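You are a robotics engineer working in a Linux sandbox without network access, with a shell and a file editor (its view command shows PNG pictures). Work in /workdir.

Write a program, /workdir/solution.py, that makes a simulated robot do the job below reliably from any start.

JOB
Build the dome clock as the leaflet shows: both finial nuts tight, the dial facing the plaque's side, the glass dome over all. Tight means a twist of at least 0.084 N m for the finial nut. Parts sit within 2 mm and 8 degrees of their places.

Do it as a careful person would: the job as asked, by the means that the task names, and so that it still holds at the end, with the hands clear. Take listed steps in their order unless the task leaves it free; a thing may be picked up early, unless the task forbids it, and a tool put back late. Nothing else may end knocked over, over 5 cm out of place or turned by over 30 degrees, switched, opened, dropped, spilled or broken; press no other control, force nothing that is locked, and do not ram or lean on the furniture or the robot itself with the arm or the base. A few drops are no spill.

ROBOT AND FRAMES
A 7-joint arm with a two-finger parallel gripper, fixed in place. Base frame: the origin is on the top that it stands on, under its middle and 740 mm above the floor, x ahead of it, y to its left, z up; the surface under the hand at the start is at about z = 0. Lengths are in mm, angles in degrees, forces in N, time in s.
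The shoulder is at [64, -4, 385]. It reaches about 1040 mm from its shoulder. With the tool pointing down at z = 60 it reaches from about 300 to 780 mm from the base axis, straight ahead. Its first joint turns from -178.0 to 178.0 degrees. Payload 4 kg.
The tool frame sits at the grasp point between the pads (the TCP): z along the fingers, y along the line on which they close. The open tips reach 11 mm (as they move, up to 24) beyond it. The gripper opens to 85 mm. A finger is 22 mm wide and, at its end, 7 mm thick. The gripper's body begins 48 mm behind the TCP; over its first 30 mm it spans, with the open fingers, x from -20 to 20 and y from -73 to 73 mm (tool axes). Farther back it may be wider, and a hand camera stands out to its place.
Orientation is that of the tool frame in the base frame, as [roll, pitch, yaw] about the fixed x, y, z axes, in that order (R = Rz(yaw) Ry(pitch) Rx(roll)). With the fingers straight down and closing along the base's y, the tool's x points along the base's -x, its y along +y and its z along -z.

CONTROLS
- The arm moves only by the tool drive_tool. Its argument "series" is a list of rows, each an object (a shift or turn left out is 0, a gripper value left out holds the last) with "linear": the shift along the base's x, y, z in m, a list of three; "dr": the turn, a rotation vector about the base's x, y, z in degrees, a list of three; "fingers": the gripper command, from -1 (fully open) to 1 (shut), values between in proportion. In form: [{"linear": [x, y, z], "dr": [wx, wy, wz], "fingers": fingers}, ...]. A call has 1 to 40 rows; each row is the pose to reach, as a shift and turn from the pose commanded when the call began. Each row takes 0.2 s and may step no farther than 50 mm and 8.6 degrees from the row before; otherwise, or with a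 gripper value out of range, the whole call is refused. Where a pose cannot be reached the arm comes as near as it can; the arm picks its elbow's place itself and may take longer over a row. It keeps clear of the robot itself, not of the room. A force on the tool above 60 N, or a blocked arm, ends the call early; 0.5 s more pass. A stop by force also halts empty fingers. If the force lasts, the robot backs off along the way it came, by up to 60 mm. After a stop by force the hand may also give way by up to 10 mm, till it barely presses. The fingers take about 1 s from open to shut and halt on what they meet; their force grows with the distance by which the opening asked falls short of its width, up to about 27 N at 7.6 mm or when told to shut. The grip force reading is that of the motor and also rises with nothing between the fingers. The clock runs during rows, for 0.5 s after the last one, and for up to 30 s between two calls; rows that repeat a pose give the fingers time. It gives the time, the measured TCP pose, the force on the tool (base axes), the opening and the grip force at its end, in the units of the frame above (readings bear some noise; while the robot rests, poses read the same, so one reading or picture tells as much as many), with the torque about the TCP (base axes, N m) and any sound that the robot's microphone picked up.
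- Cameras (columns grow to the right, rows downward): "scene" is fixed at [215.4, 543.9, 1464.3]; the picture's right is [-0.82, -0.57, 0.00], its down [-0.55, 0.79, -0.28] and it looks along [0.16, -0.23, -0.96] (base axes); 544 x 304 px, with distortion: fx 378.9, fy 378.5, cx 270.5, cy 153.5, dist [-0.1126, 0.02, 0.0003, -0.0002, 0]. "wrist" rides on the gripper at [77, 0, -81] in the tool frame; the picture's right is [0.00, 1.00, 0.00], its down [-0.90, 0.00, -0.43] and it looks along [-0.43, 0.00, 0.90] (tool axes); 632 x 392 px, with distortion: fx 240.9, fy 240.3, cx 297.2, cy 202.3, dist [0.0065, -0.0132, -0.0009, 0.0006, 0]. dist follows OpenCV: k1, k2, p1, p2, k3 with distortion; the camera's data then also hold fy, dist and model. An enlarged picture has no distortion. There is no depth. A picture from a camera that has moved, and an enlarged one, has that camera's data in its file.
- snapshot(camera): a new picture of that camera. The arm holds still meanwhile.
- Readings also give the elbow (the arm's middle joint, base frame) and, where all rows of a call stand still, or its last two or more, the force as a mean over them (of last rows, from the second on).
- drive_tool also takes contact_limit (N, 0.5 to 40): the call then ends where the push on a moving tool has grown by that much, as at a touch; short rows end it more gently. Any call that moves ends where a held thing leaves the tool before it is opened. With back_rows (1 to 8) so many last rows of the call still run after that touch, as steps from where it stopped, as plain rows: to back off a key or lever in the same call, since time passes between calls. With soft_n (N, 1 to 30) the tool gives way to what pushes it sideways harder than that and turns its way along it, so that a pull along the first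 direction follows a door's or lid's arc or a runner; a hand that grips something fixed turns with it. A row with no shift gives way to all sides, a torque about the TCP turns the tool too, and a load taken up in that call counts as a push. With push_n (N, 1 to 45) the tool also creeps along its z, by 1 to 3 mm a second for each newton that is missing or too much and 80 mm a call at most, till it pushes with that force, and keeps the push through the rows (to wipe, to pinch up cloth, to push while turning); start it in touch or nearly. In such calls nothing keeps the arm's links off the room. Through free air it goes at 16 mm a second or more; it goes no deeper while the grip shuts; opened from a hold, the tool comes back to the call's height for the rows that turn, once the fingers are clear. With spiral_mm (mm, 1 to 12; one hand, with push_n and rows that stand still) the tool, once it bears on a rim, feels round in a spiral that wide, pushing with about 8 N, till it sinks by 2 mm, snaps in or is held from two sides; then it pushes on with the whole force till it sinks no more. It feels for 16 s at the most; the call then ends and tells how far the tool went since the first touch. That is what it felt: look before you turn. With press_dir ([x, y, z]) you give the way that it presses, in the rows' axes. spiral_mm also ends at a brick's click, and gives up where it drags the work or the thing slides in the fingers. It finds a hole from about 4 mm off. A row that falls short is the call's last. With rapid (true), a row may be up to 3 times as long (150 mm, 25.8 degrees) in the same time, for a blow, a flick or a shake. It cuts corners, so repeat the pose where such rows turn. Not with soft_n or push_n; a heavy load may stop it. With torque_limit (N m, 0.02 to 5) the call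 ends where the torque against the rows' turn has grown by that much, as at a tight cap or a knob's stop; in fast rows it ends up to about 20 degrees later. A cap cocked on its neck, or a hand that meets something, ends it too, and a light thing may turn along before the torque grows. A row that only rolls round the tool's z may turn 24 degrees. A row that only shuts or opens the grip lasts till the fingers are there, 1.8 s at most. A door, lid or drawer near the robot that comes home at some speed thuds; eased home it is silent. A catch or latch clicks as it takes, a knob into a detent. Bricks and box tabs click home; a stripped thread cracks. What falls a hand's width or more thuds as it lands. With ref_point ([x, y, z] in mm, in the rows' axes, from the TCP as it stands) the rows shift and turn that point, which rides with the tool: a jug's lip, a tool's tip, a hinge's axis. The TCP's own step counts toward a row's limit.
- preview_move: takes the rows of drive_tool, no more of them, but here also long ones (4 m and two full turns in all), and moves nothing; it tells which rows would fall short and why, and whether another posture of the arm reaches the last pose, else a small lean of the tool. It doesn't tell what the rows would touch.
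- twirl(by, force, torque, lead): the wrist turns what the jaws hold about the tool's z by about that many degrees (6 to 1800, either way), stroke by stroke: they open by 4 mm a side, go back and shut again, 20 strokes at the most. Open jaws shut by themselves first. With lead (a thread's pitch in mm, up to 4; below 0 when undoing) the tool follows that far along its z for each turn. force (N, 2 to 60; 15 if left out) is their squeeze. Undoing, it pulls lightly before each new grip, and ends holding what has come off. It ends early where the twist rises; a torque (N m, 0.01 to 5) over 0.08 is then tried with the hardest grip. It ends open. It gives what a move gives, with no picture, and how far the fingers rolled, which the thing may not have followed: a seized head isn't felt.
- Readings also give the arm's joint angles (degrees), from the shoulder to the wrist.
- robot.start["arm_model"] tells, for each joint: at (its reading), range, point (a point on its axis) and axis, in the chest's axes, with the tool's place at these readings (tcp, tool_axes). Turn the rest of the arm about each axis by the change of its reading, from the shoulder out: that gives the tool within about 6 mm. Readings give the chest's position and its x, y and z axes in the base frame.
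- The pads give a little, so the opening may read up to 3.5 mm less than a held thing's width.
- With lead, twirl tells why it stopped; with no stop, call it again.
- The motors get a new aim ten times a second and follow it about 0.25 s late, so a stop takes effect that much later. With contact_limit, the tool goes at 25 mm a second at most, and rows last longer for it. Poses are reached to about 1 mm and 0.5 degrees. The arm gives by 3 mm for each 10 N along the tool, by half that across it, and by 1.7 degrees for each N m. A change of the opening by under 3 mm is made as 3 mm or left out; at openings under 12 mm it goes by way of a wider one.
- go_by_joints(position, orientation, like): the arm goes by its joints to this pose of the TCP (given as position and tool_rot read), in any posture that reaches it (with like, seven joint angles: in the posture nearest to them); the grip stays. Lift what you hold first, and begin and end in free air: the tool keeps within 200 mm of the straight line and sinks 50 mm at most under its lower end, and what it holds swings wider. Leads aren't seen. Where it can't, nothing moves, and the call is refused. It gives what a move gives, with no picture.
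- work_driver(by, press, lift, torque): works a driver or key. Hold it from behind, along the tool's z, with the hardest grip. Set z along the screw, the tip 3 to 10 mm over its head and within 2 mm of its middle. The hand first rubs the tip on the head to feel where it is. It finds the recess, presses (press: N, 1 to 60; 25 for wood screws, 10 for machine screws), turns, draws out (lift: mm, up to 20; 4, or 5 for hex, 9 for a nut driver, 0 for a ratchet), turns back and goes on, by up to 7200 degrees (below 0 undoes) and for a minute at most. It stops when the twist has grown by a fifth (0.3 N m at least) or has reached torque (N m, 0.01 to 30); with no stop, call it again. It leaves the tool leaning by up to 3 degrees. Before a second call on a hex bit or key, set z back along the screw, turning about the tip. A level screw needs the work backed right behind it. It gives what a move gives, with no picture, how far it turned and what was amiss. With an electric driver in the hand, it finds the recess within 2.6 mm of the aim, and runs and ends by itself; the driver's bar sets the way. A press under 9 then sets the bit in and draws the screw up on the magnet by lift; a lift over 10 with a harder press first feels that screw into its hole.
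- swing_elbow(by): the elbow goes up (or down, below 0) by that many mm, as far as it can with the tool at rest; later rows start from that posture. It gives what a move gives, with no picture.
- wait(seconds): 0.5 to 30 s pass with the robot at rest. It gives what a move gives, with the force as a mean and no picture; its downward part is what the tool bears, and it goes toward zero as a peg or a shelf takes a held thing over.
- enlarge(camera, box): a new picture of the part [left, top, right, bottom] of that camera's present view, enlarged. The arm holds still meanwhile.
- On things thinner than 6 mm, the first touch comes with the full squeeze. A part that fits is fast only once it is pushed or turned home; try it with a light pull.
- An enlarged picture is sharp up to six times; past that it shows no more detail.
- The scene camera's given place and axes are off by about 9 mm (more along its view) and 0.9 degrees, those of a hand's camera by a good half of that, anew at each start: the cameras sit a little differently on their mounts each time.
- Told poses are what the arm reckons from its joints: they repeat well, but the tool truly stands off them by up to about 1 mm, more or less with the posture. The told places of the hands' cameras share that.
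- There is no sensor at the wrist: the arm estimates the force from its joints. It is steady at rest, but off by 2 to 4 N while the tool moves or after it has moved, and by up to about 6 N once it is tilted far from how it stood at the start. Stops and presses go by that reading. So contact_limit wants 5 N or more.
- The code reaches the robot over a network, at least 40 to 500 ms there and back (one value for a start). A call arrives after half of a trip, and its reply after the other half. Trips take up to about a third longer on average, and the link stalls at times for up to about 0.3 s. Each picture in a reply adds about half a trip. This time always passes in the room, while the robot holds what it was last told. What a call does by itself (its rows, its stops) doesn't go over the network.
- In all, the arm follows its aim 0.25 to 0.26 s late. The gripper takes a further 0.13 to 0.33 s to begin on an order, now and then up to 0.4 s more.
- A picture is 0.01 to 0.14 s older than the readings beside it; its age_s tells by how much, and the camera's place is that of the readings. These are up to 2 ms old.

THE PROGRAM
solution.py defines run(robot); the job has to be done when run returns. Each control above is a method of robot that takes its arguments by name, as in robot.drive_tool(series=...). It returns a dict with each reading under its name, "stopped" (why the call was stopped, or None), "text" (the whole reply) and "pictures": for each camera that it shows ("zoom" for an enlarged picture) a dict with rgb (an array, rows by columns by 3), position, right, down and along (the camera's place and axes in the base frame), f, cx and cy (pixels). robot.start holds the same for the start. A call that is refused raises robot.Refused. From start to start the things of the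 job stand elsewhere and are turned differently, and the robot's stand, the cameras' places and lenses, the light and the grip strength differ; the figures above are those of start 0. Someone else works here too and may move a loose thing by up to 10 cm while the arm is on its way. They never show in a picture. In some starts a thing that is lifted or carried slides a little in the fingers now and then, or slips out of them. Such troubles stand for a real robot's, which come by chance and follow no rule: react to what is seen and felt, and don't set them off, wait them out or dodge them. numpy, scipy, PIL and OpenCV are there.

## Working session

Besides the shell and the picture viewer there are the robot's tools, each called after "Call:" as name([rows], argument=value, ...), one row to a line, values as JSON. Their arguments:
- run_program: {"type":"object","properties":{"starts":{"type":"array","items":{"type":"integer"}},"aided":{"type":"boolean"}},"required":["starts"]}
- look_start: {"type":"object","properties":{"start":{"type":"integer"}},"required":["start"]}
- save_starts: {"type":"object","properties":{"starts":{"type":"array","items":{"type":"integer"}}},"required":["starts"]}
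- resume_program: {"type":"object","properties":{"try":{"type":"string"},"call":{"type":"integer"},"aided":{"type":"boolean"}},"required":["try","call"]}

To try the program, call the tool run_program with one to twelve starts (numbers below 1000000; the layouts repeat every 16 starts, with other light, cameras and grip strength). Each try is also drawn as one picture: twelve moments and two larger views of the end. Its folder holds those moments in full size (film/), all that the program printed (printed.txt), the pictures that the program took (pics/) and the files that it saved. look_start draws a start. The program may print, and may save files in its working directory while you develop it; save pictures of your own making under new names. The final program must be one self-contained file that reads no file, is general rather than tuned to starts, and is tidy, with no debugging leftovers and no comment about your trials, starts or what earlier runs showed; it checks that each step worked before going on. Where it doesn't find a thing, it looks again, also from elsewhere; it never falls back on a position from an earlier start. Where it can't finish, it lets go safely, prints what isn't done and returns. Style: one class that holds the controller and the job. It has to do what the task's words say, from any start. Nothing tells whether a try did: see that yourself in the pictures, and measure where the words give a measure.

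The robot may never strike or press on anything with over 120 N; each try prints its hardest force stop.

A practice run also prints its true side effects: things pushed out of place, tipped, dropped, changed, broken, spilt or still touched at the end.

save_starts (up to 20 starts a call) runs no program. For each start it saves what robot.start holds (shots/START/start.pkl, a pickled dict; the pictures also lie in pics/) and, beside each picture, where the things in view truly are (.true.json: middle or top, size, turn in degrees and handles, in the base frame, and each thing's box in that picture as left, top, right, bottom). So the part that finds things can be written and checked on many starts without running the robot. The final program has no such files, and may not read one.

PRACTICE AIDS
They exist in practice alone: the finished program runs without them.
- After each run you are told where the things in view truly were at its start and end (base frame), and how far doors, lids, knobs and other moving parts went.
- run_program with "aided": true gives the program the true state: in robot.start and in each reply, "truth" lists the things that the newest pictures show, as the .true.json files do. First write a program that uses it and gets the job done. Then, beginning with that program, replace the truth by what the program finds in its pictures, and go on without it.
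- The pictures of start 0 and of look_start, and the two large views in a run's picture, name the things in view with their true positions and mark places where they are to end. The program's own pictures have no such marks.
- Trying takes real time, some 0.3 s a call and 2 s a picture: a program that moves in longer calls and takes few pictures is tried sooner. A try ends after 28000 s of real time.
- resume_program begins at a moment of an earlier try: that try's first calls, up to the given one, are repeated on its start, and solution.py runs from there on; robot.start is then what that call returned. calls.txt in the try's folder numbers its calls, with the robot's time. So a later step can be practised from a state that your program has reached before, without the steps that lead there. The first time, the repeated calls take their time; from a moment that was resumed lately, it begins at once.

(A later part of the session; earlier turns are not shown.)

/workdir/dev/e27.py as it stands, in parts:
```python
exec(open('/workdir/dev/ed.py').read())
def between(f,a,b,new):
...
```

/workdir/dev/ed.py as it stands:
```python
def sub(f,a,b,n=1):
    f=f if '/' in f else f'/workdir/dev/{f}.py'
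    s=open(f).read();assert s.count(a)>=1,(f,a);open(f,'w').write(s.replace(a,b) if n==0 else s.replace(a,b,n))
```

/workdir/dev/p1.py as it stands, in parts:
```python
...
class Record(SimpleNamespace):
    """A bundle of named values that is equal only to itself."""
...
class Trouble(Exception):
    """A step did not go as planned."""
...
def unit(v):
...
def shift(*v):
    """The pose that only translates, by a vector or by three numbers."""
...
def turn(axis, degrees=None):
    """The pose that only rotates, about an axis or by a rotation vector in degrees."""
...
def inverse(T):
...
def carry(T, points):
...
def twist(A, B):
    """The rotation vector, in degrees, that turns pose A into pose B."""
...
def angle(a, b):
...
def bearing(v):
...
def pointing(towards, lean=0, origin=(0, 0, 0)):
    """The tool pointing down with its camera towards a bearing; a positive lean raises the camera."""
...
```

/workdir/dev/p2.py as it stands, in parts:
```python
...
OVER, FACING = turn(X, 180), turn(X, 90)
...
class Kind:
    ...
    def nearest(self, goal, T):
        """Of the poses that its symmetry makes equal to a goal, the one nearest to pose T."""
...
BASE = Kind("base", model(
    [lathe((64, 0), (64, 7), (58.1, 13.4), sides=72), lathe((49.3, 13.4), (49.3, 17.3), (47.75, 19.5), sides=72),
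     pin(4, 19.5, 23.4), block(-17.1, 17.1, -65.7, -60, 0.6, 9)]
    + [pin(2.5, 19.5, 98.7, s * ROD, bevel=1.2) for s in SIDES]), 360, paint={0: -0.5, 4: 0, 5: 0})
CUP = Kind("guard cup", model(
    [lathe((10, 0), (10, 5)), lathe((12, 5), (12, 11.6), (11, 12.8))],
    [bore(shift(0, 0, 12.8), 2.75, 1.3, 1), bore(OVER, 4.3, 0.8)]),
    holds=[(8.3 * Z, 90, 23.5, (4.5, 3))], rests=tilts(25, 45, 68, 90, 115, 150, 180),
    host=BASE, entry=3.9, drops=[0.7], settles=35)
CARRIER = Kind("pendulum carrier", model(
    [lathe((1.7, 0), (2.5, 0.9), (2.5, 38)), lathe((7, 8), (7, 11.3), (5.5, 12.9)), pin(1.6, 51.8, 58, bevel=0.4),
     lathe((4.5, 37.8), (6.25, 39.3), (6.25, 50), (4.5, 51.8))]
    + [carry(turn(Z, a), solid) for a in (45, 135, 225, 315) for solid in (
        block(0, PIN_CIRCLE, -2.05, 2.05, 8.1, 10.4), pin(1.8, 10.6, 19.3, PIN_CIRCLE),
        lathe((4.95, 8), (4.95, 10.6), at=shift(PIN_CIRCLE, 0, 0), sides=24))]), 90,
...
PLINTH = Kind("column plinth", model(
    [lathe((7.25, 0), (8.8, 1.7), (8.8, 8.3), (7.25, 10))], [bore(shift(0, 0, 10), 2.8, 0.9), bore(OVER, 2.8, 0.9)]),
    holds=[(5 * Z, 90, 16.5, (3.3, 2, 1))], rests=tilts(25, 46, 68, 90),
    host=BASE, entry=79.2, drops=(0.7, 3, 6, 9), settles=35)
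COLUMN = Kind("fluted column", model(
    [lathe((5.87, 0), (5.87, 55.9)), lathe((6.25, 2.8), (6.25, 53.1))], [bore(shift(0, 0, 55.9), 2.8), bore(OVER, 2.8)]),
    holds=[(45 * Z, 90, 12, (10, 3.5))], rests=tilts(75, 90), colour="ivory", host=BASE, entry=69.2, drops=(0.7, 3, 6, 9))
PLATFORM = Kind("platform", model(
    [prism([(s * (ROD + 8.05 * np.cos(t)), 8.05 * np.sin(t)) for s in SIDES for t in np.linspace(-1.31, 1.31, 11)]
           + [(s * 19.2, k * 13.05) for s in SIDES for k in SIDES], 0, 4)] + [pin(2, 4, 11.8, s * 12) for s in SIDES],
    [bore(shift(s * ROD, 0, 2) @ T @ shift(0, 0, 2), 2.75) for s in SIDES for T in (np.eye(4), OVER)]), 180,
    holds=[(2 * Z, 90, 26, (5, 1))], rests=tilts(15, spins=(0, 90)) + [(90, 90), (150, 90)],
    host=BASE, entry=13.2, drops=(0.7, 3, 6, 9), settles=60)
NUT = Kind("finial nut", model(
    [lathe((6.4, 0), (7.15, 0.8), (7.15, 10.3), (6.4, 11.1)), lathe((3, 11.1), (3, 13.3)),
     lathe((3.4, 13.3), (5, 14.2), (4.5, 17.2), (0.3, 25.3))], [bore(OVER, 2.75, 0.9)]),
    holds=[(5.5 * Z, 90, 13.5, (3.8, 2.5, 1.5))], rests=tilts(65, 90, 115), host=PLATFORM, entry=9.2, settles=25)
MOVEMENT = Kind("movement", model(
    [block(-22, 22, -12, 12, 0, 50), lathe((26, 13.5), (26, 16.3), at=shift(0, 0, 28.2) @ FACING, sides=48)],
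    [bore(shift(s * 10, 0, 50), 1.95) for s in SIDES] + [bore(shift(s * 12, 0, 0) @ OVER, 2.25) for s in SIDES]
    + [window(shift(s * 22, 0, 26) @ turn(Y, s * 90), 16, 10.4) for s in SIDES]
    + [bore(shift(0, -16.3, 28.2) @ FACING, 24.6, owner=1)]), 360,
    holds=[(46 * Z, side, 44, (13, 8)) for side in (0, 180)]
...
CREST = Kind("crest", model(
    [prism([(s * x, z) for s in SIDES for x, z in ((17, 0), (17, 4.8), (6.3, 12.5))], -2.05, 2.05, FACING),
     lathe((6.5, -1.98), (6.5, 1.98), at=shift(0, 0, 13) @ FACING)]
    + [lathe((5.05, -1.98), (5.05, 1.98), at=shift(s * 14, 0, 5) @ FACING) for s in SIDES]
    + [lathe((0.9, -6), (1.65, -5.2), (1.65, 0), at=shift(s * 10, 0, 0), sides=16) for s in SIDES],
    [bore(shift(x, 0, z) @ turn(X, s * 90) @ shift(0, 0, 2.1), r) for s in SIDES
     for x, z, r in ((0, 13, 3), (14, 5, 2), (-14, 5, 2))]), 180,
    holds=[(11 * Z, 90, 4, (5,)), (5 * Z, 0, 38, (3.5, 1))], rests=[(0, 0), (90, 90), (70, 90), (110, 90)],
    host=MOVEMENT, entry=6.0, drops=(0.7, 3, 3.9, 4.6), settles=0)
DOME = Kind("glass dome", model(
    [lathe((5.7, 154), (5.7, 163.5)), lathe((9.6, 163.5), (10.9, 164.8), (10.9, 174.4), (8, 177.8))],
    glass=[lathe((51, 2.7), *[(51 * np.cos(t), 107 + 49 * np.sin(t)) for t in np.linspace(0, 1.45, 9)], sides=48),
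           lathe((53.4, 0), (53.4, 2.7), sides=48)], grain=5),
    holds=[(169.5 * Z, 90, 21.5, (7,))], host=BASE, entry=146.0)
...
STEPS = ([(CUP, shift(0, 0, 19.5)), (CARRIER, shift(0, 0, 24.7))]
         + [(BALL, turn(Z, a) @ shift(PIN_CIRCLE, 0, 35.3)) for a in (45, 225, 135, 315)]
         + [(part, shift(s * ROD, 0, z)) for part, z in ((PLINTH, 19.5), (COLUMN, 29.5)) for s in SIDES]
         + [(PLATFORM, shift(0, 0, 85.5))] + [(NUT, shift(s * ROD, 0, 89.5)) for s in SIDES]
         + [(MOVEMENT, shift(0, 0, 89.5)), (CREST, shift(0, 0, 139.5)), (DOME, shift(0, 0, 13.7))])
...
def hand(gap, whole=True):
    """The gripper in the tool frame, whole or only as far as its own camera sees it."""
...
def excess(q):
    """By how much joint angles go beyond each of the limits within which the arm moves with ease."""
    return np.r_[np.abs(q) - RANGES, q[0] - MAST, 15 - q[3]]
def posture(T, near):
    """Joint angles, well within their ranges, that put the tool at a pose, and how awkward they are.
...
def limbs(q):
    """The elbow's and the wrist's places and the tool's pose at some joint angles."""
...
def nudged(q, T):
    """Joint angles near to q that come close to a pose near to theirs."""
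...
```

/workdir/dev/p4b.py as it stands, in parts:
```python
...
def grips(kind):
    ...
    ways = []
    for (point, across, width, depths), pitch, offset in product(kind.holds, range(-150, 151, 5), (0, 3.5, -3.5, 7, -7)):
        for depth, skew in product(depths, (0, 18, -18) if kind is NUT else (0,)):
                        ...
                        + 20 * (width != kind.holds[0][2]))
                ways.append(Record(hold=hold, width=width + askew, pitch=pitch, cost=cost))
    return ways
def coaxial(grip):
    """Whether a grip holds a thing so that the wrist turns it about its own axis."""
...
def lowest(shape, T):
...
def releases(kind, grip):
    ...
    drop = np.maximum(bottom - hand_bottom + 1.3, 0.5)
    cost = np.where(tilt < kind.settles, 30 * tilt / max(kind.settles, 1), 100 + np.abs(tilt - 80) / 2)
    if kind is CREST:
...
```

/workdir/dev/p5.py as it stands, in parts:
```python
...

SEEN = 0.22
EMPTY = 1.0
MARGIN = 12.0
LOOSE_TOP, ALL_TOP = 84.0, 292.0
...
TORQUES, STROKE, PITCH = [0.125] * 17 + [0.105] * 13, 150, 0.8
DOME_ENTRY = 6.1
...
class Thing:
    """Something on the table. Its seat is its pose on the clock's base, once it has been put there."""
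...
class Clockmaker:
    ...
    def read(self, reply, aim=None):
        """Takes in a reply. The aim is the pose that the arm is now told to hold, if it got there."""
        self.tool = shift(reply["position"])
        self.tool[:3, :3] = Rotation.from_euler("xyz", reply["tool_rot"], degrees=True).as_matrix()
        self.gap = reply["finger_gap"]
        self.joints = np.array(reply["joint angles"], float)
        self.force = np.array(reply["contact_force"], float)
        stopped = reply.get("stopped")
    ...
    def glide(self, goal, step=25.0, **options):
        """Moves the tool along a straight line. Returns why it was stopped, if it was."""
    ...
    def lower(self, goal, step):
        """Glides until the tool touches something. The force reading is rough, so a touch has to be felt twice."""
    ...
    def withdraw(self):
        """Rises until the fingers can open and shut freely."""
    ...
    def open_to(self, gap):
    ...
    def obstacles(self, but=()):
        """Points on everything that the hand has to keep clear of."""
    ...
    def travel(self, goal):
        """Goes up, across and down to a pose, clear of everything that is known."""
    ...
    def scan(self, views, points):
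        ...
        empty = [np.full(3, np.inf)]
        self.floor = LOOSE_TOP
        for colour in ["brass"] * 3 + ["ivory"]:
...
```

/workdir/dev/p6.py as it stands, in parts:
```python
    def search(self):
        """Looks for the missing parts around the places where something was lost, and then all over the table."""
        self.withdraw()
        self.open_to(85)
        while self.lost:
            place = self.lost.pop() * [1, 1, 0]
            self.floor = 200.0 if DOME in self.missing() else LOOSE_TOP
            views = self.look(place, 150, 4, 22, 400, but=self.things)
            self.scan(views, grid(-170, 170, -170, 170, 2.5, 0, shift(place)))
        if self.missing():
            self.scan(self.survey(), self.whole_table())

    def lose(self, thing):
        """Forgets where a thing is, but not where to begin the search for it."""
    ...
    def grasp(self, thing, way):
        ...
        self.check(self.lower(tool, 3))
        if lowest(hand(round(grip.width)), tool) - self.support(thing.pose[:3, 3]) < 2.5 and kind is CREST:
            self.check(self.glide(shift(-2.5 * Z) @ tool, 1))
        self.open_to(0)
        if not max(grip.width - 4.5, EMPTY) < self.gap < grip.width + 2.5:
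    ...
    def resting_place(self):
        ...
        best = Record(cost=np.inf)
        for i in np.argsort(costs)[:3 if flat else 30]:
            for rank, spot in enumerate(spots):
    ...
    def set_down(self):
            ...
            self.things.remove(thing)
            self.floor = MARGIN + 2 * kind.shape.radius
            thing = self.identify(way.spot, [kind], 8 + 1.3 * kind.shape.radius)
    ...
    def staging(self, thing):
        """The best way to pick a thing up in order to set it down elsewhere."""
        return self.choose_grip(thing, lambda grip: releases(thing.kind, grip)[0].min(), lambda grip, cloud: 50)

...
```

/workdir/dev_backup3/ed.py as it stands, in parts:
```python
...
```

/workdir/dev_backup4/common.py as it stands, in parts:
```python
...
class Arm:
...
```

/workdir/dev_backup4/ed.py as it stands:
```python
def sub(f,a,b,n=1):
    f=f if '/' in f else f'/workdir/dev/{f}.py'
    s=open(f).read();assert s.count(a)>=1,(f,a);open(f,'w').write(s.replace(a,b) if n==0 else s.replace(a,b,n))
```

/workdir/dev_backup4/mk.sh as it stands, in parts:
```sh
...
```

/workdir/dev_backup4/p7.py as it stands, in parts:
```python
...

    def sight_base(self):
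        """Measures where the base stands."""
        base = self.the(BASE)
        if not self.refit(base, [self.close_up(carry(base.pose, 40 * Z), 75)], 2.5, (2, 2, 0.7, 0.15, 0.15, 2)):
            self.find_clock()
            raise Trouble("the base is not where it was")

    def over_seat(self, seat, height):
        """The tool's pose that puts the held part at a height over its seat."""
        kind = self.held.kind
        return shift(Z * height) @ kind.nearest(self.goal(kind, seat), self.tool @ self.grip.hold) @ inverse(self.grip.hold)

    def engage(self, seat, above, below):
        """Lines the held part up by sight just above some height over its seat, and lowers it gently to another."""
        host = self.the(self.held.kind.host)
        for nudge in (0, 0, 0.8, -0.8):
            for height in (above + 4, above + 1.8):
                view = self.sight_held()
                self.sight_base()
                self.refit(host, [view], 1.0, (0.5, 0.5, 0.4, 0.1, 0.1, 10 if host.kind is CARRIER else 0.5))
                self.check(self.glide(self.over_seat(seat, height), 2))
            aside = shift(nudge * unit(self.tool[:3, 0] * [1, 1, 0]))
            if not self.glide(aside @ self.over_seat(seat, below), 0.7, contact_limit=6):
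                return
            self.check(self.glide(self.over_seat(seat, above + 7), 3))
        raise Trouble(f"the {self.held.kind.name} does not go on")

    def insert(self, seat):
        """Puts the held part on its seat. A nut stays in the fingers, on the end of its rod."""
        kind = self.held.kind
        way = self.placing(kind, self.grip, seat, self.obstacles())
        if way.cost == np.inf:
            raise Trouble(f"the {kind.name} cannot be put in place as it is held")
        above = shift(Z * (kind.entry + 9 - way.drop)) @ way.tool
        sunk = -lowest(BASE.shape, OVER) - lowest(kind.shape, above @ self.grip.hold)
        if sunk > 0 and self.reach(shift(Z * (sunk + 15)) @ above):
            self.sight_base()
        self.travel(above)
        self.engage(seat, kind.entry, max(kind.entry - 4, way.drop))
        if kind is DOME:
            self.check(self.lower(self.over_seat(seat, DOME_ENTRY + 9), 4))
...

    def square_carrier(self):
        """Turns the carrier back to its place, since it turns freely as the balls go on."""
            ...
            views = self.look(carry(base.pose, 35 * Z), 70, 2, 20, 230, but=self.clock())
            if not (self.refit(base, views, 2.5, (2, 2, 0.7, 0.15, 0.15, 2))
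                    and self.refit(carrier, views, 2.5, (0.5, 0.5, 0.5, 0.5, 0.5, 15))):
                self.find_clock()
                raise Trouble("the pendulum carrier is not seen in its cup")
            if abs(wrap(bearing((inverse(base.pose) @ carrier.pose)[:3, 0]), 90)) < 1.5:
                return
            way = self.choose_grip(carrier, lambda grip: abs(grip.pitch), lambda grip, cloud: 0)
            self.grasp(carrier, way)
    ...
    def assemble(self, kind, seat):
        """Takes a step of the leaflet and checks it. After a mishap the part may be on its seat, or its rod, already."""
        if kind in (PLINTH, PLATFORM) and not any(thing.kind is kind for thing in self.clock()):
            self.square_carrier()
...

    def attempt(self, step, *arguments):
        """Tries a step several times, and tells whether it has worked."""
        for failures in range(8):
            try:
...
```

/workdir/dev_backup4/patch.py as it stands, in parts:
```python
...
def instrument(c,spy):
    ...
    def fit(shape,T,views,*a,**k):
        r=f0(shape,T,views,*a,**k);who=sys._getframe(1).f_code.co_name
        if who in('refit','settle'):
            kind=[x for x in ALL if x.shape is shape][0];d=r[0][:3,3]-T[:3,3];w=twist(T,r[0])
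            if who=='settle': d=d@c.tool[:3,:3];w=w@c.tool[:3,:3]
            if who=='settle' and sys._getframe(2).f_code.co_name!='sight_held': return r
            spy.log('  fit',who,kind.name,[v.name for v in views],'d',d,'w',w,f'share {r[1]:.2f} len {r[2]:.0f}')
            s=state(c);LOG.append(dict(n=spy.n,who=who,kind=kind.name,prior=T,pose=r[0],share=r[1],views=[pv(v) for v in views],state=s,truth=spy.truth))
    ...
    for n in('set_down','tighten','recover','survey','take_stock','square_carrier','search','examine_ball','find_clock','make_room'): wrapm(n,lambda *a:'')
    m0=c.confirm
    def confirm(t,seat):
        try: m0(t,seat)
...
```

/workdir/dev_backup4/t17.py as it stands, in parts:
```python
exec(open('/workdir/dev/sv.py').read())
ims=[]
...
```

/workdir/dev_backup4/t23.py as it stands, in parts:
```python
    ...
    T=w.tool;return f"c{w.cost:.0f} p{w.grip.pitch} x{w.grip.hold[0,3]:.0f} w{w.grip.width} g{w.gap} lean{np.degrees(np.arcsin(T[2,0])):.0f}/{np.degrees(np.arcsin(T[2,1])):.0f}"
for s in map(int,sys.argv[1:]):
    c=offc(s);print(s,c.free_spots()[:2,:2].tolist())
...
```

```bash
cd /workdir && cat > dev/e28.py <<'E'
exec(open('/workdir/dev/ed.py').read())
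def between(f,a,b,new):
    p=f'/workdir/dev/{f}.py';s=open(p).read();i=s.index(a);j=s.index(b,i);open(p,'w').write(s[:i]+new+s[j:])
sub('p6','self.floor = MARGIN + 2 * kind.shape.radius','self.floor = LOOSE_TOP')
sub('p6','''        if lowest(hand(round(grip.width)), tool) - self.support(thing.pose[:3, 3]) < 2.5 and kind is CREST:
            self.check(self.glide(shift(-2.5 * Z) @ tool, 1))
''','''        ground = self.support(thing.pose[:3, 3])
        if carry(thing.pose, grip.point)[2] < ground + 3.5:  # a thin plate needs the fingertips on its support
            self.check(self.glide(shift(Z * (ground - 1.2 - lowest(hand(round(grip.width)), tool))) @ tool, 1))
''')
sub('p4b','ways.append(Record(hold=hold, width','ways.append(Record(hold=hold, point=point, width')
sub('p2','(5 * Z, 0, 38, (3.5, 1))','(5 * Z, 0, 38, (3.5, 0.5))')
sub('p2','holds=[(2 * Z, 90, 26, (5, 1))]','holds=[(2 * Z, 90, 26, (5, 0.5))]')
between('p7','''    def sight_base''','''    def square_carrier''','''    def sight_base(self):
        """Measures where the base stands, and tells whether it was seen there."""
        base = self.the(BASE)
        return self.refit(base, [self.close_up(carry(base.pose, 40 * Z), 75)], 2.5, (2, 2, 0.7, 0.15, 0.15, 2))

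    def insist(self, seen):
        """Gives up a try, and looks for the clock anew, unless it was seen where it was expected."""
        if not seen:
            self.find_clock()
            raise Trouble("the clock is not where it was")

    def over_seat(self, seat, height):
        """The tool's pose that puts the held part at a height over its seat."""
        kind = self.held.kind
        return shift(Z * height) @ kind.nearest(self.goal(kind, seat), self.tool @ self.grip.hold) @ inverse(self.grip.hold)

    def engage(self, seat, above, below):
        """Lines the held part up by sight just above some height over its seat, and lowers it gently to another."""
        host = self.the(self.held.kind.host)
        slack = (0.5, 0.5, 0.4, 0.1, 0.1, 10 if host.kind is CARRIER else 0.5)
        for nudge in (0, 0, 0.8, -0.8):
            for height in (above + 4, above + 1.8):
                view = self.sight_held()
                seen = self.sight_base()
                self.insist(self.refit(host, [view], 1.0, slack, SEEN if seen else SURE) or seen)
                self.check(self.glide(self.over_seat(seat, height), 2))
            goal = shift(nudge * unit(self.tool[:3, 0] * [1, 1, 0])) @ self.over_seat(seat, below)
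            if not self.glide(goal, 0.7, contact_limit=6) and self.tool[2, 3] < goal[2, 3] + 1.3:
                return
            self.check(self.glide(self.over_seat(seat, above + 7), 3))
        raise Trouble(f"the {self.held.kind.name} does not go on")

    def insert(self, seat):
        """Puts the held part on its seat. A nut stays in the fingers, on the end of its rod."""
        kind = self.held.kind
        way = self.placing(kind, self.grip, seat, self.obstacles())
        if way.cost == np.inf:
            raise Trouble(f"the {kind.name} cannot be put in place as it is held")
        above = shift(Z * (kind.entry + 9 - way.drop)) @ way.tool
        sunk = -lowest(BASE.shape, OVER) - lowest(kind.shape, above @ self.grip.hold)
        if sunk > 0 and self.reach(shift(Z * (sunk + 15)) @ above):
            self.insist(self.sight_base())
        self.travel(above)
        engaged = max(kind.entry - 4, way.drop)
        self.engage(seat, kind.entry, engaged)
        if kind is DOME:
            self.check(self.lower(self.over_seat(seat, DOME_ENTRY + 9), 4))
            self.engage(seat, DOME_ENTRY, DOME_ENTRY - 4)
        if kind is not NUT:
            drop = min(way.drop, 2) if kind is CREST else way.drop
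            if engaged > drop + 0.9:
                self.lower(self.over_seat(seat, drop), 3 if kind.entry > 20 else 1)
            self.let_go(way.gap)

    def sits(self, thing, seat, play=0.0):
        """Whether a part is known to be on a seat, or within some play straight above it."""
        goal = thing.kind.nearest(self.goal(thing.kind, seat), thing.pose)
        off = carry(thing.pose, thing.kind.shape.middle) - carry(goal, thing.kind.shape.middle)
        return np.linalg.norm(off - Z * np.clip(off[2], 0, play)) < 1.8 and np.linalg.norm(twist(goal, thing.pose)) < 6

    def inspect(self, thing, seat, views, enough):
        """Looks for a part at its seat, in some views and then from several sides. Tells whether it was seen."""
        kind = thing.kind
        goal = kind.nearest(self.goal(kind, seat), thing.pose)
        thing.pose = goal
        if views and self.refit(thing, views, 1.5, (0.5, 0.5, 3, 2, 2, 5), SURE) and self.sits(thing, seat):
            return True
        middle, size = carry(goal, kind.shape.middle), kind.shape.radius + 10
        thing.pose = shift(Z * min(kind.entry, 6)) @ goal
        views = views + self.look(middle, size, 3, 55, 140 + size, but=[thing], seen=views)
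        for least, height in product((SURE + 0.1, enough), (0, 4, 8)):
            thing.pose = shift(Z * height) @ goal
            if self.refit(thing, views, 3, (3, 3, 8, 10, 10, 10), least):
                return True
        return False

    def confirm(self, thing, seat):
        """Makes sure that a part is on its seat, and notes where it is."""
        kind = thing.kind
        self.sight_base()
        goal = kind.nearest(self.goal(kind, seat), thing.pose)
        if not self.inspect(thing, seat, [self.close_up(carry(goal, kind.shape.middle), kind.shape.radius + 10)], SEEN):
            self.lose(thing)
        elif self.sits(thing, seat):
            thing.seat = inverse(self.goal(kind, np.eye(4))) @ kind.nearest(self.goal(kind, seat), thing.pose)
            return
        raise Trouble(f"the {kind.name} is not on its seat")

    def stranded(self, kind, seat):
        """The part that a mishap has left on a seat, or on the end of the rod above it, if there is one."""
        goal = self.goal(kind, seat)
        near = [np.linalg.norm((place - goal[:3, 3])[:2]) < 40 for place in self.lost]
        if kind in self.missing() and (any(near) or not self.lost):
            self.things.append(Thing(kind, goal))
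            try:
                self.withdraw()
                self.open_to(85)
                seen = self.inspect(self.things[-1], seat, [], SURE)
            finally:
                thing = self.things.pop()
            self.things += [thing] * seen
        return next((thing for thing in self.things if thing.kind is kind and thing.seat is None
                     and self.sits(thing, seat, kind.entry if kind is NUT else 0)), None)

    def tighten(self, nut, seat):
        """Screws a nut down, stroke by stroke, until it has twice withstood the tightening torque."""
        if not self.held:
            self.grasp(nut, self.choose_grip(nut, lambda grip: 0 if coaxial(grip) else np.inf, lambda *_: 0))
        goal, hold = self.goal(NUT, seat), pointing(bearing(self.tool[:3, 0])) @ shift(-self.grip.hold[:3, 3] * [0, 1, 1])
        self.held = self.grip = None
        withstood = 0
        for torque in TORQUES:
            reply = self.robot.twirl(by=STROKE, force=20, torque=torque, lead=PITCH)
            stopped = self.read(reply) or ""
            if self.gap <= EMPTY or "nothing" in stopped:
                self.lose(nut)
                raise Trouble("the finial nut is not on its rod")
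            withstood += "torque asked" in stopped
            nut.pose = shift(Z * max(nut.pose[2, 3] - goal[2, 3] - PITCH * reply["fingers rolled"] / 360, 0)) @ goal
            self.check(self.glide(shift(nut.pose[:3, 3]) @ hold))
            if withstood == 2:
                return self.let_go(self.gap)
        raise Trouble("the finial nut does not get tight")

''')
sub('p7','''            if not (self.refit(base, views, 2.5, (2, 2, 0.7, 0.15, 0.15, 2))
                    and self.refit(carrier, views, 2.5, (0.5, 0.5, 0.5, 0.5, 0.5, 15))):
                self.find_clock()
                raise Trouble("the pendulum carrier is not seen in its cup")
''','''            self.insist(self.refit(base, views, 2.5, (2, 2, 0.7, 0.15, 0.15, 2))
                        and self.refit(carrier, views, 2.5, (0.5, 0.5, 0.5, 0.5, 0.5, 15)))
''')
sub('p7','lambda grip: abs(grip.pitch), lambda grip, cloud: 0)','lambda grip: abs(grip.pitch), lambda *_: 0)')
sub('p6','lambda grip, cloud: 50)','lambda *_: 50)')
between('p7','''        if kind in (PLINTH, PLATFORM) and not''','''    def attempt''','''        thing = self.stranded(kind, seat)
        if self.lost:
            self.search()
        if not thing:
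            if kind in (PLINTH, PLATFORM) and not any(thing.kind is kind for thing in self.clock()):
                self.square_carrier()
            thing = self.fetch(kind, seat)
            self.insert(seat)
        if kind is NUT:
            self.tighten(thing, seat)
        self.confirm(thing, seat)

    def recover(self):
        """Gets the hand clear and empty after a mishap."""
        self.floor = 0.0
        self.withdraw()
        if self.held:
            self.set_down()

    def retire(self):
        """Leaves the hand empty and well clear of everything."""
        self.recover()
        self.glide(shift(Z * 60) @ self.aim)

''')
sub('p7','for failures in range(8)','for failures in range(12)')
sub('p5','SEEN = 0.22\n','SEEN, SURE = 0.22, 0.35  # shares of the edges of a model that have to be confirmed\n')
between('p6','''        self.withdraw()
        self.open_to(85)
        while self.lost''','''        if self.missing():
            self.scan(self.survey''','''        while self.lost:
            place = self.lost.pop() * [1, 1, 0]
            if self.missing():
                self.withdraw()
                self.open_to(85)
                self.floor = 200.0 if DOME in self.missing() else LOOSE_TOP
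                views = self.look(place, 150, 4, 22, 400, but=self.things)
                self.scan(views, grid(-170, 170, -170, 170, 2.5, 0, shift(place)))
''')
sub('p6','''        if self.missing():
            self.scan(self.survey(), self.whole''','''        if self.missing():
            self.withdraw()
            self.open_to(85)
            self.scan(self.survey(), self.whole''')
E
python3 dev/e28.py && bash dev/mk.sh && sed -n 1,20p dev/p6.py
```

```text
    def search(self):
        """Looks for the missing parts around the places where something was lost, and then all over the table."""
        while self.lost:
            place = self.lost.pop() * [1, 1, 0]
            if self.missing():
                self.withdraw()
                self.open_to(85)
                self.floor = 200.0 if DOME in self.missing() else LOOSE_TOP
                views = self.look(place, 150, 4, 22, 400, but=self.things)
                self.scan(views, grid(-170, 170, -170, 170, 2.5, 0, shift(place)))
        if self.missing():
            self.withdraw()
            self.open_to(85)
            self.scan(self.survey(), self.whole_table())

    def lose(self, thing):
        """Forgets where a thing is, but not where to begin the search for it."""
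        self.things.remove(thing)
        self.lost.append(carry(thing.pose, thing.kind.shape.middle))
```

```bash
cd /workdir && sed -i 's/thing.pose = shift(Z \* min(kind.entry, 6)) @ goal/thing.pose = shift(Z * min(kind.entry, 14)) @ goal/' dev/p7.py && python3 - <<'E'
exec(open('/workdir/dev/ed.py').read())
sub('patch','''        if who in('refit','settle'):
            kind=[x for x in ALL if x.shape is shape][0];d=r[0][:3,3]-T[:3,3];w=twist(T,r[0])
            if who=='settle': d=d@c.tool[:3,:3];w=w@c.tool[:3,:3]
            if who=='settle' and sys._getframe(2).f_code.co_name!='sight_held': return r
''','''        if who=='settle' and sys._getframe(2).f_code.co_name=='refit':
            fr=sys._getframe(2);who='refit' if T is fr.f_locals['thing'].pose else 'rival'
            if who=='rival' and r[1]>.3: spy.log('    rival',r[0][:3,3]-fr.f_locals['thing'].pose[:3,3],f'share {r[1]:.2f} len {r[2]:.0f}')
        if who in('refit','settle'):
            kind=[x for x in ALL if x.shape is shape][0];d=r[0][:3,3]-T[:3,3];w=twist(T,r[0])
            if who=='settle': d=d@c.tool[:3,:3];w=w@c.tool[:3,:3]
            if who=='settle' and sys._getframe(2).f_code.co_name!='sight_held': return r
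''')
sub('patch','''    m0=c.confirm
''','''    m1=c.detour;m2=c.follow;m3=c.sight_fingers;m4=c.stranded
    def detour(*a): r=m1(*a);spy.log('  DETOUR',r and len(r),len(a[0]),len(a[1]));return r
    def follow(*a):
        r=m2(*a)
        if not r: spy.log('  SETBACK')
        return r
    def sight_fingers(v): a=c.correction;m3(v);spy.log('  FINGERS',(c.mount@c.correction-c.mount@a)[:3,3])
    def stranded(k,s):
        r=m4(k,s)
        if r: spy.log('  STRANDED',k.name)
        return r
    c.detour,c.follow,c.sight_fingers,c.stranded=detour,follow,sight_fingers,stranded
    m0=c.confirm
''')
E
cat > dev/fake.py <<'E'
exec(open('/workdir/dev/sv.py').read())
class Fake:
    class Refused(Exception): pass
    def __init__(s,c): s.q=nudged(c.joints,c.aim);s.T=c.aim.copy();s.gap=c.gap;s.n=0;s.log=[]
    def reply(s): return {'position':s.T[:3,3],'tool_rot':Rotation.from_matrix(s.T[:3,:3]).as_euler('xyz',degrees=True),'finger_gap':s.gap,'joint angles':s.q,'contact_force':[0,0,0],'stopped':None}
    def drive_tool(s,series,**k):
        T0=s.T;s.n+=1
        for r in series:
            if 'fingers' in r: s.gap=(1-r['fingers'])*42.5;continue
            T=turn(np.array(r['dr']))@T0;T[:3,3]=T0[:3,3]+np.array(r['linear'])*1000;s.T=T;s.q=nudged(s.q,T)
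        s.log.append(('d',s.T[:3,3].round(),s.q.round()));return s.reply()
    def go_by_joints(s,position,orientation,like):
        s.n+=1;s.q=np.array(like);s.T=limbs(s.q)[2];s.log.append(('j',s.T[:3,3].round(),s.q.round()));return s.reply()
def faked(path):
    c=restore(path);c.robot=Fake(c);return c
E
cat > dev/t40.py <<'E'
exec(open('/workdir/dev/fake.py').read())
rng=np.random.default_rng(0)
for run in sys.argv[1:]:
    fs=sorted(glob.glob(f'/workdir/runs/026_start{run}/state_*.pkl'),key=lambda f:int(f.split('_')[-1][:-4]))
    nd=[0,0];fail=0;tot=0;t0=time.time()
    for f in fs[::4]+fs[-1:]:
        c=faked(f);m=c.detour
        def det(*a): r=m(*a);nd[0]+=1;nd[1]+=bool(r);return r
        c.detour=det
        c.close_up=lambda *a: Record(pose=c.tool@c.mount)
        c.floor=rng.choice([0,LOOSE_TOP])
        for k in range(3):
            t=rng.choice([t for t in c.things if t.kind.holds and t is not c.held]);tr=c.travel
            def trav(g):
                global tot,fail
                tot+=1
                try: tr(g)
                except NoWay: fail+=1;print('  noway',f[-14:],c.aim[:3,3].round(),c.joints.round(),g[:3,3].round(),posture(g,c.joints)[0].round());raise
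            c.travel=trav
            v=c.look(carry(t.pose,t.kind.shape.middle),12,3,rng.choice([35,75]),135 if c.floor==0 else 215,but=[t]);c.travel=tr
    print(run,'travels',tot,'fail',fail,'detours',nd,f'{(time.time()-t0)/tot:.2f}s each')
E
OMP_NUM_THREADS=1 python3 dev/t40.py 110 97 2>&1 | tail -30
```

```text
110 travels 135 fail 0 detours [4, 4] 0.43s each
97 travels 121 fail 0 detours [2, 2] 0.52s each
```

```bash
cd /workdir && cat > dev/t41.py <<'E'
src=open('/workdir/dev/t23.py').read();exec(src[:src.index('for s in map')])
rng=np.random.default_rng(0)
def lay(kind,spot,tilt,spin):
    T=turn(Z,rng.uniform(0,360))@turn(Y,tilt)@turn(Z,spin);return shift(spot-carry(T,kind.shape.middle)*[1,1,0]-Z*lowest(kind.shape,T))@T
CASES={'crest':(CREST,90,90),'column':(COLUMN,90,0),'platform':(PLATFORM,0,0),'platup':(PLATFORM,150,90),'cup':(CUP,180,0),'carrier':(CARRIER,70,45),'carrier2':(CARRIER,112,45),'movement':(MOVEMENT,180,0)}
kind,tilt,spin=CASES[sys.argv[1]]
for s in map(int,sys.argv[2:]):
    c=offc(s)
    for k,seat in STEPS:
        t=c.loose(k)
        if k is kind: break
        t.pose=c.goal(k,seat);t.seat=seat
    t.pose=lay(kind,c.free_spots()[rng.integers(100)],tilt,spin);o=f'{s} ';t0=time.time()
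    for it in range(4):
        direct=staging=Record(cost=np.inf);tl=angle(t.pose[:3,2],Z)
        if tl<3 or kind in(CARRIER,CREST): direct=c.choose_grip(t,lambda g:.4*abs(g.pitch),lambda g,cl:c.placing(kind,g,seat,cl).cost)
        if direct.cost>70 and not(t.staged and direct.cost<np.inf): staging=c.staging(t)
        if direct.cost<staging.cost:
            p=c.placing(kind,direct.grip,seat,c.obstacles(but=[t]));o+='| direct '+desc(direct)+f' drop {p.drop}';break
        o+=f'| t{tl:.0f} stage '+desc(staging)
        if staging.cost==np.inf: break
        c.held,c.grip=t,Record(hold=staging.grip.hold,width=staging.grip.width)
        try: w=c.resting_place()
        except Trouble as e: o+=str(e);break
        tl=angle(w.pose[:3,2],Z);o+=f' -> t{tl:.0f} lean {np.degrees(np.arcsin(w.tool[2,0])):.0f} drop {lowest(kind.shape,w.pose):.1f}'
        c.held=c.grip=None;t.staged=True
        t.pose=shift(w.spot) if tl<kind.settles else (shift(-Z*(lowest(kind.shape,w.pose)-21))@w.pose if kind is CREST else shift(-Z*lowest(kind.shape,w.pose))@w.pose)
    print(o,f'{time.time()-t0:.0f}s')
E
(OMP_NUM_THREADS=1 python3 dev/t41.py crest 16 17 18 19 20 21 22 23 > /tmp/a.txt 2>&1 &  OMP_NUM_THREADS=1 python3 dev/t41.py crest 24 25 26 27 28 29 30 31 > /tmp/b.txt 2>&1; wait); cat /tmp/a.txt /tmp/b.txt
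```

```text
Traceback (most recent call last):
  File "/workdir/dev/t41.py", line 8, in <module>
    c=offc(s)
  File "<string>", line 4, in offc
  File "<string>", line 34, in stock
IndexError: list index out of range
Traceback (most recent call last):
  File "/workdir/dev/t41.py", line 8, in <module>
    c=offc(s)
  File "<string>", line 4, in offc
  File "<string>", line 34, in stock
IndexError: list index out of range
```

```bash
cd /workdir && ls runs/*/stock.pkl | tr '\n' ' '
```

```text
runs/015_start33/stock.pkl runs/015_start36/stock.pkl runs/016_start37/stock.pkl runs/016_start38/stock.pkl runs/016_start41/stock.pkl runs/016_start43/stock.pkl runs/016_start46/stock.pkl runs/016_start47/stock.pkl 
```

```bash
cd /workdir && (OMP_NUM_THREADS=1 python3 dev/t41.py crest 33 36 37 38 > /tmp/a.txt 2>&1 &  OMP_NUM_THREADS=1 python3 dev/t41.py crest 41 43 46 47 > /tmp/b.txt 2>&1; wait); cat /tmp/a.txt /tmp/b.txt
```

```text
Traceback (most recent call last):
  File "<string>", line 205, in follow
AttributeError: 'R' object has no attribute 'go_by_joints'

During handling of the above exception, another exception occurred:

Traceback (most recent call last):
  File "/workdir/dev/t41.py", line 10, in <module>
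    t=c.loose(k)
  File "<string>", line 534, in loose
  File "<string>", line 524, in search
  File "<string>", line 314, in survey
  File "<string>", line 304, in overlook
  File "<string>", line 304, in <genexpr>
  File "<string>", line 233, in reach
  File "<string>", line 221, in travel
  File "<string>", line 207, in follow
AttributeError: 'R' object has no attribute 'Refused'
41 | t90 stage c257 p-90 x-5 w38.0 g47.0 lean0/0 -> t88 lean 2 drop 21.5| direct c67 p25 x2 w38.0 g47.0 lean63/-0 drop 3.9 8s
43 | t90 stage c258 p-90 x-5 w38.0 g47.0 lean0/0 -> t88 lean 2 drop 21.5| direct c59 p25 x2 w38.0 g47.0 lean63/-0 drop 3.9 9s
46 | t90 stage c256 p90 x5 w38.0 g47.0 lean0/0 -> t88 lean -2 drop 21.5| direct c57 p25 x2 w38.0 g47.0 lean63/0 drop 3.9 7s
47 | t90 stage c257 p90 x5 w38.0 g47.0 lean0/0 -> t88 lean -2 drop 21.5| direct c60 p25 x2 w38.0 g47.0 lean63/0 drop 3.9 7s
```

```bash
cd /workdir && sed -i 's/np.argsort(costs)\[:3 if flat else 30\]/np.argsort(costs)[:1 if flat else 30]/' dev/p6.py && (for k in crest column platform platup; do echo $k; OMP_NUM_THREADS=1 python3 dev/t41.py $k 36 37 38 41 2>&1 | tail -4; done > /tmp/a.txt &  for k in cup carrier carrier2 movement; do echo $k; OMP_NUM_THREADS=1 python3 dev/t41.py $k 37 43 46 47 2>&1 | tail -4; done > /tmp/b.txt; wait); cat /tmp/a.txt /tmp/b.txt | cut -c1-330
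```

```text
crest
  File "<string>", line 221, in travel
  File "<string>", line 194, in follow
  File "<string>", line 71, in glide
AttributeError: 'R' object has no attribute 'drive_tool'
column
  File "<string>", line 221, in travel
  File "<string>", line 194, in follow
  File "<string>", line 71, in glide
AttributeError: 'R' object has no attribute 'drive_tool'
platform
  File "<string>", line 221, in travel
  File "<string>", line 194, in follow
  File "<string>", line 71, in glide
AttributeError: 'R' object has no attribute 'drive_tool'
platup
  File "<string>", line 221, in travel
  File "<string>", line 194, in follow
  File "<string>", line 71, in glide
AttributeError: 'R' object has no attribute 'drive_tool'
cup
37 | t180 stage NONE 0s
43 | t180 stage NONE 0s
46 | t180 stage NONE 0s
47 | t180 stage NONE 0s
carrier
37 | direct c23 p10 x8 w12.0 g21.0 lean60/0 drop 0.7 1s
43 | direct c36 p20 x22 w12.0 g21.0 lean50/0 drop 0.7 1s
46 | t70 stage c68 p-55 x-36 w12.0 g21.0 lean-15/0 -> t1 lean 54 drop 0.5| direct c6 p0 x-0 w12.0 g21.0 lean0/0 drop 0.7 4s
47 | direct c15 p0 x-0 w12.0 g21.0 lean70/0 drop 0.7 0s
carrier2
37 | t112 stage c79 p-70 x-38 w12.0 g21.0 lean-42/0 -> t2 lean 68 drop 0.5| direct c9 p0 x-0 w12.0 g21.0 lean0/0 drop 0.7 2s
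43 | t112 stage c82 p-75 x-39 w12.0 g21.0 lean-37/0 -> t7 lean 68 drop 0.5| direct c10 p0 x-0 w12.0 g21.0 lean0/0 drop 0.7 2s
46 | t112 stage c119 p-90 x-41 w12.0 g21.0 lean-22/-14 -> t22 lean 68 drop 0.5| direct c8 p0 x-0 w12.0 g21.0 lean0/0 drop 0.7 2s
47 | t112 stage c80 p-70 x-38 w12.0 g21.0 lean-42/0 -> t2 lean 68 drop 0.5| direct c11 p0 x-0 w12.0 g21.0 lean0/0 drop 0.7 4s
movement
37 | t180 stage c197 p110 x28 w28.3 g37.3 lean70/0 -> t80 lean -30 drop 0.5| t80 stage c96 p-60 x-26 w28.3 g37.3 lean-20/-0 -> t0 lean 60 drop 0.5| direct c11 p0 x-0 w44.0 g53.0 lean0/0 drop 0.7 2s
43 | t180 stage c196 p110 x28 w28.3 g37.3 lean70/0 -> t80 lean -30 drop 0.5| t80 stage c96 p-60 x-26 w28.3 g37.3 lean-20/0 -> t0 lean 60 drop 0.5| direct c12 p0 x-0 w44.0 g53.0 lean0/0 drop 0.7 2s
46 | t180 stage c200 p-150 x-15 w28.3 g37.3 lean-30/0 -> t82 lean 68 drop 0.5| t82 stage c88 p-50 x-23 w28.3 g37.3 lean-32/0 -> t0 lean 50 drop 0.5| direct c10 p0 x-0 w44.0 g53.0 lean0/0 drop 0.7 2s
47 | t180 stage c194 p110 x28 w28.3 g37.3 lean70/0 -> t80 lean -30 drop 0.5| t80 stage c97 p-60 x-26 w28.3 g37.3 lean-20/0 -> t0 lean 60 drop 0.5| direct c13 p0 x-0 w44.0 g53.0 lean0/0 drop 0.7 2s
```

```bash
cd /workdir && python3 - <<'E'
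exec(open('/workdir/dev/ed.py').read())
sub('p2','holds=[(8.3 * Z, 90, 23.5, (4.5, 3))]','holds=[(8.3 * Z, 90, 23.5, (4.5, 3, 2))]')
sub('p4b','range(-150, 151, 5)','range(-170, 171, 5)')
sub('/workdir/dev/t41.py','        t=c.loose(k)\n','        if k is not kind and not any(x.kind is k and x.seat is None for x in c.things): continue\n        t=c.loose(k)\n')
E
(for k in crest column; do echo $k; OMP_NUM_THREADS=1 python3 dev/t41.py $k 33 36 37 38 2>&1 | tail -4; done > /tmp/a.txt &  for k in cup platform platup; do echo $k; OMP_NUM_THREADS=1 python3 dev/t41.py $k 37 43 46 47 2>&1 | tail -4; done > /tmp/b.txt; wait); cat /tmp/a.txt /tmp/b.txt | cut -c1-330
```

```text
crest
  File "<string>", line 597, in placing
  File "<string>", line 588, in goal
  File "<string>", line 377, in the
Trouble: the movement has not been found
column
33 | t90 stage c102 p-60 x-32 w12.0 g21.0 lean-30/0 -> t0 lean 60 drop 0.5| direct c23 p0 x-0 w12.0 g21.0 lean0/0 drop 0.7 11s
36 | t90 stage c98 p30 x16 w12.0 g21.0 lean60/-0 -> t0 lean -30 drop 0.5| direct c19 p0 x-0 w12.0 g21.0 lean0/0 drop 0.7 4s
37 | t90 stage c121 p-70 x-35 w12.0 g21.0 lean-20/0 -> t2 lean 68 drop 0.5| direct c20 p0 x-0 w12.0 g21.0 lean0/0 drop 0.7 4s
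38 | t90 stage c114 p-70 x-35 w12.0 g21.0 lean-20/0 -> t2 lean 68 drop 0.5| direct c21 p0 x-0 w12.0 g21.0 lean0/0 drop 0.7 9s
cup
37 | t180 stage c217 p170 x-2 w23.5 g32.5 lean10/0 -> t122 lean 68 drop 0.5| t122 stage c108 p-100 x-8 w23.5 g32.5 lean-22/0 -> t34 lean 66 drop 0.7| direct c12 p0 x-0 w23.5 g32.5 lean0/0 drop 0.7 5s
43 | t180 stage c218 p170 x-2 w23.5 g32.5 lean10/-0 -> t122 lean 68 drop 0.5| t122 stage c107 p-95 x-12 w23.5 g32.5 lean-27/0 -> t27 lean 68 drop 0.5| direct c12 p0 x-0 w23.5 g32.5 lean0/0 drop 0.7 5s
46 | t180 stage c217 p170 x-2 w23.5 g32.5 lean10/0 -> t132 lean -38 drop 0.6| t132 stage c168 p-100 x-5 w23.5 g32.5 lean-32/-11 -> t34 lean 66 drop 2.9| direct c7 p0 x-0 w23.5 g32.5 lean0/0 drop 0.7 3s
47 | t180 stage c218 p170 x-2 w23.5 g32.5 lean10/-0 -> t126 lean 64 drop 0.5| t126 stage c173 p-105 x-8 w23.5 g32.5 lean-21/0 -> t81 lean 24 drop 0.5| t81 stage c79 p30 x4 w23.5 g32.5 lean51/-0 -> t6 lean -24 drop 0.6| direct c12 p0 x-0 w23.5 g32.5 lean0/0 drop 0.7 5s
platform
37 | direct c119 p0 x-0 w26.0 g35.0 lean0/0 drop 0.7 0s
43 | direct c120 p0 x-0 w26.0 g35.0 lean0/0 drop 0.7 0s
46 | direct c120 p0 x-0 w26.0 g35.0 lean0/0 drop 0.7 0s
47 | direct c122 p0 x-0 w26.0 g35.0 lean0/0 drop 0.7 0s
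platup
37 | t150 stage NONE 0s
43 | t150 stage NONE 0s
46 | t150 stage NONE 0s
47 | t150 stage NONE 0s
```

```bash
cd /workdir && python3 - <<'E'
exec(open('/workdir/dev/ed.py').read())
sub('p4b','100 + np.abs(tilt - 80) / 2)','100 + np.maximum(np.abs(tilt - 80) / 2, 4 * (tilt - 100)))')
E
OMP_NUM_THREADS=1 python3 dev/t41.py cup 37 43 46 47 2>&1 | cut -c1-300;  grep -n "column" runs/026_start110/log.txt | grep -v plinth | cut -c1-200 | tail -22; cat dev/dv.py | head -60
```

```text
37 | t180 stage c245 p-170 x2 w23.5 g32.5 lean-10/-0 -> t104 lean 66 drop 2.9| t104 stage c92 p-80 x-12 w23.5 g32.5 lean-24/0 -> t14 lean 66 drop 0.5| direct c12 p0 x-0 w23.5 g32.5 lean0/0 drop 0.7 3s
43 | t180 stage c246 p-170 x2 w23.5 g32.5 lean-10/0 -> t104 lean 66 drop 2.9| t104 stage c94 p-80 x-12 w23.5 g32.5 lean-24/0 -> t14 lean 66 drop 0.5| direct c12 p0 x-0 w23.5 g32.5 lean0/0 drop 0.7 3s
46 | t180 stage c245 p-170 x2 w23.5 g32.5 lean-10/0 -> t104 lean 66 drop 2.9| t104 stage c92 p-85 x-12 w23.5 g32.5 lean-19/0 -> t19 lean 66 drop 0.5| direct c6 p0 x-0 w23.5 g32.5 lean0/0 drop 0.7 3s
47 | t180 stage c246 p-170 x2 w23.5 g32.5 lean-10/0 -> t106 lean 64 drop 2.7| t106 stage c95 p-85 x-12 w23.5 g32.5 lean-21/0 -> t19 lean 66 drop 0.5| direct c13 p0 x-0 w23.5 g32.5 lean0/0 drop 0.7 4s
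1487:[1508]   NEWPOS fluted column [531.  84.  58.] tilt 0 nearest old 217 tool [530.  84.  92.]
1490:[1510]   fit refit fluted column [1510] d [ 0.35  0.31 -0.42] w [ 0.53 -0.75 -0.  ] share 0.66 len 76
1491:[1510]   SEATED fluted column True [-0.02  0.05 -0.42] [ 0.53 -0.75 -0.  ]
1492:[1510] == assemble fluted column cpu 350
1493:[1510] == pick fluted column [770.55 244.03   8.97] tilt 0 c20 pitch-5 hold[-3.92  0.   59.33] gap21.0 lean5/-0 cpu 356
1502:[1520]   fit refit fluted column [1517, 1520] d [ 1.45  0.41 -0.59] w [0.01 0.01 0.  ] share 0.50 len 68
1508:[1525]   fit settle fluted column [1525] d [-0.18  0.12  0.16] w [-0.18 -0.87 -0.02] share 0.43 len 42
1509:[1525] == insert fluted column cpu 356
1523:[1531]   NEWPOS fluted column [421. 261.  28.] tilt 0 nearest old 210 tool [418. 259.  60.]
1592:[1639]   recognise [1631, 1635, 1639] fluted column [ 34.65 171.81  13.57] tilt 74 share 0.10
1604:[1653]   recognise [1643, 1646, 1653] fluted column [279.61 435.71   8.63] tilt 88 share 0.25
1605:[1653] == assemble fluted column cpu 371
1606:[1653] == pick fluted column [299.38 455.45   7.64] tilt 88 c95 pitch-60 hold[-35.47   0.    43.5 ] gap21.0 lean-28/0 cpu 372
1616:[1664]   fit refit fluted column [1661, 1664] d [ 2.09  3.67 -3.5 ] w [ 2.72 -0.59 -0.  ] share 0.17 len 27
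1617:[1664] !! TROUBLE in pick the fluted column is no longer where it was
1618:[1664] !! TROUBLE in assemble the fluted column is no longer where it was
1630:[1668] == assemble fluted column cpu 375
1639:[1670] == assemble fluted column cpu 375
1648:[1672] == assemble fluted column cpu 375
1657:[1674] == assemble fluted column cpu 375
1675:[1677] END fluted column [421.0, 261.0, 28.0] -128.0 0
1676:[1677] END fluted column [531.0, 84.0, 58.0] -163.0 0
import sys,glob,json,os
for f in ('p1','p2','p3'):
    if os.path.exists(f'/workdir/dev/{f}.py'): exec(open(f'/workdir/dev/{f}.py').read())
from scipy.optimize import least_squares
np.set_printoptions(suppress=True,precision=2,linewidth=170)
MOUNT=np.eye(4);MOUNT[:3,3]=[77.25,0,-81.2];MOUNT[:3,:3]=np.column_stack([Y,unit([-.9028,0,-.43]),unit([-.43,0,.9028])])
def load(f,E=np.eye(4)):
    d=json.load(open(f[:-4]+'.json'));T=np.eye(4);T[:3,:3]=Rotation.from_matrix(np.column_stack([d['right'],d['down'],d['along']])).as_matrix();T[:3,3]=d['position']
    return Record(rgb=cv2.imread(f)[:,:,::-1].copy(),told=T,pose=T@E,f=d['f'],centre=np.array([d['cx'],d['cy']]),cache={},blockers=[],weight=1.,d=d,name=os.path.basename(f)[:-4])
def E6(x): return shift(x[:3])@turn(x[3:6])
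def draw(view,items,scale=1,gamma=1.3,crop=None,count=500,blockers=()):
    im=(255*(view.rgb[:,:,::-1]/255.)**(1/gamma)).astype('u1');im=cv2.resize(im,None,fx=scale,fy=scale,interpolation=cv2.INTER_CUBIC);allp=[]
    for shape,T in items:
        p,_,_=outline(shape,T,view,blockers,count)
        px=(project(view,carry(T,p))[0]+.5)*scale-.5;allp+=list(px)
        for u in px: cv2.circle(im,(int(u[0]*16),int(u[1]*16)),10,(255,0,200),-1,cv2.LINE_AA,4)
    if crop and allp:
        c=(np.min(allp,0)+np.max(allp,0))/2;im=cv2.getRectSubPix(im,crop,tuple(map(float,c)))
    cv2.putText(im,getattr(view,'name',''),(3,12),0,.4,(255,255,0),1)
    return im
def sheet(ims,n,out='/workdir/pics/t.png'):
    h=max(i.shape[0] for i in ims);w=max(i.shape[1] for i in ims)
    ims=[cv2.copyMakeBorder(i,0,h-i.shape[0],0,w-i.shape[1],0) for i in ims]
    while len(ims)%n: ims.append(ims[0]*0)
    cv2.imwrite(out,np.vstack([np.hstack(ims[i:i+n]) for i in range(0,len(ims),n)]))
def ba(files,verbose=False):
    V=[load(f) for f in files];sift=cv2.SIFT_create(1200,contrastThreshold=0.01,enable_precise_upscale=True);K=[]
    for v in V:
        k,d=sift.detectAndCompute(cv2.cvtColor(v.rgb,cv2.COLOR_RGB2GRAY),None);K.append((np.array([p.pt for p in k]),d))
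    M=[]
    def setp(x):
        for i,v in enumerate(V):
            v.pose=v.told@E6(x)
            if len(x)>6: e=x[6+6*i:12+6*i];v.pose=shift(e[:3])@placed(turn(e[3:])@v.pose,v.pose[:3,3])
    def epi(i,j,a,b):
        ra,rb=rays(V[i],a),rays(V[j],b);t=V[j].pose[:3,3]-V[i].pose[:3,3]
        n=np.cross(t,ra);n/=np.linalg.norm(n,axis=1,keepdims=True);return np.sum(n*rb,1)/np.linalg.norm(rb,axis=1)*V[j].f
    def gnd(i,a,z=0):
        r=rays(V[i],a);o=V[i].pose[:3,3];return o+r*((z-o[2])/r[:,2:])
    for i in range(len(V)):
        for j in range(i):
            m=cv2.BFMatcher().knnMatch(K[i][1],K[j][1],k=2);m=[a for a,b in m if a.distance<.75*b.distance]
            if len(m)<12: continue
            a=K[i][0][[q.queryIdx for q in m]];b=K[j][0][[q.trainIdx for q in m]]
            ok=np.linalg.norm(gnd(i,a)-gnd(j,b),axis=1)<30
            if ok.sum()<12: continue
            H,inl=cv2.findHomography(a[ok],b[ok],cv2.RANSAC,.7);inl=inl.ravel()>0
            if inl.sum()>=12: M.append((i,j,a[ok][inl][:60],b[ok][inl][:60]))
    def res(x):
        setp(x);r=[(project(V[j],gnd(i,a))[0]-b).ravel()/.4 for i,j,a,b in M]
        return np.concatenate(r+[(x[6:].reshape(-1,6)/[.2,.2,.2,.03,.03,.03]).ravel()*3])
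    r=least_squares(res,np.zeros(6),loss='cauchy',f_scale=3);x1=r.x
    r=least_squares(res,np.r_[r.x,np.zeros(6*len(V))],loss='cauchy',f_scale=2,max_nfev=15)
    if verbose: print(len(M),x1,'\n',r.x[:6],np.median(abs(r.fun))*.4);print(r.x[6:].reshape(-1,6).std(0))
    return r.x[:6]
```

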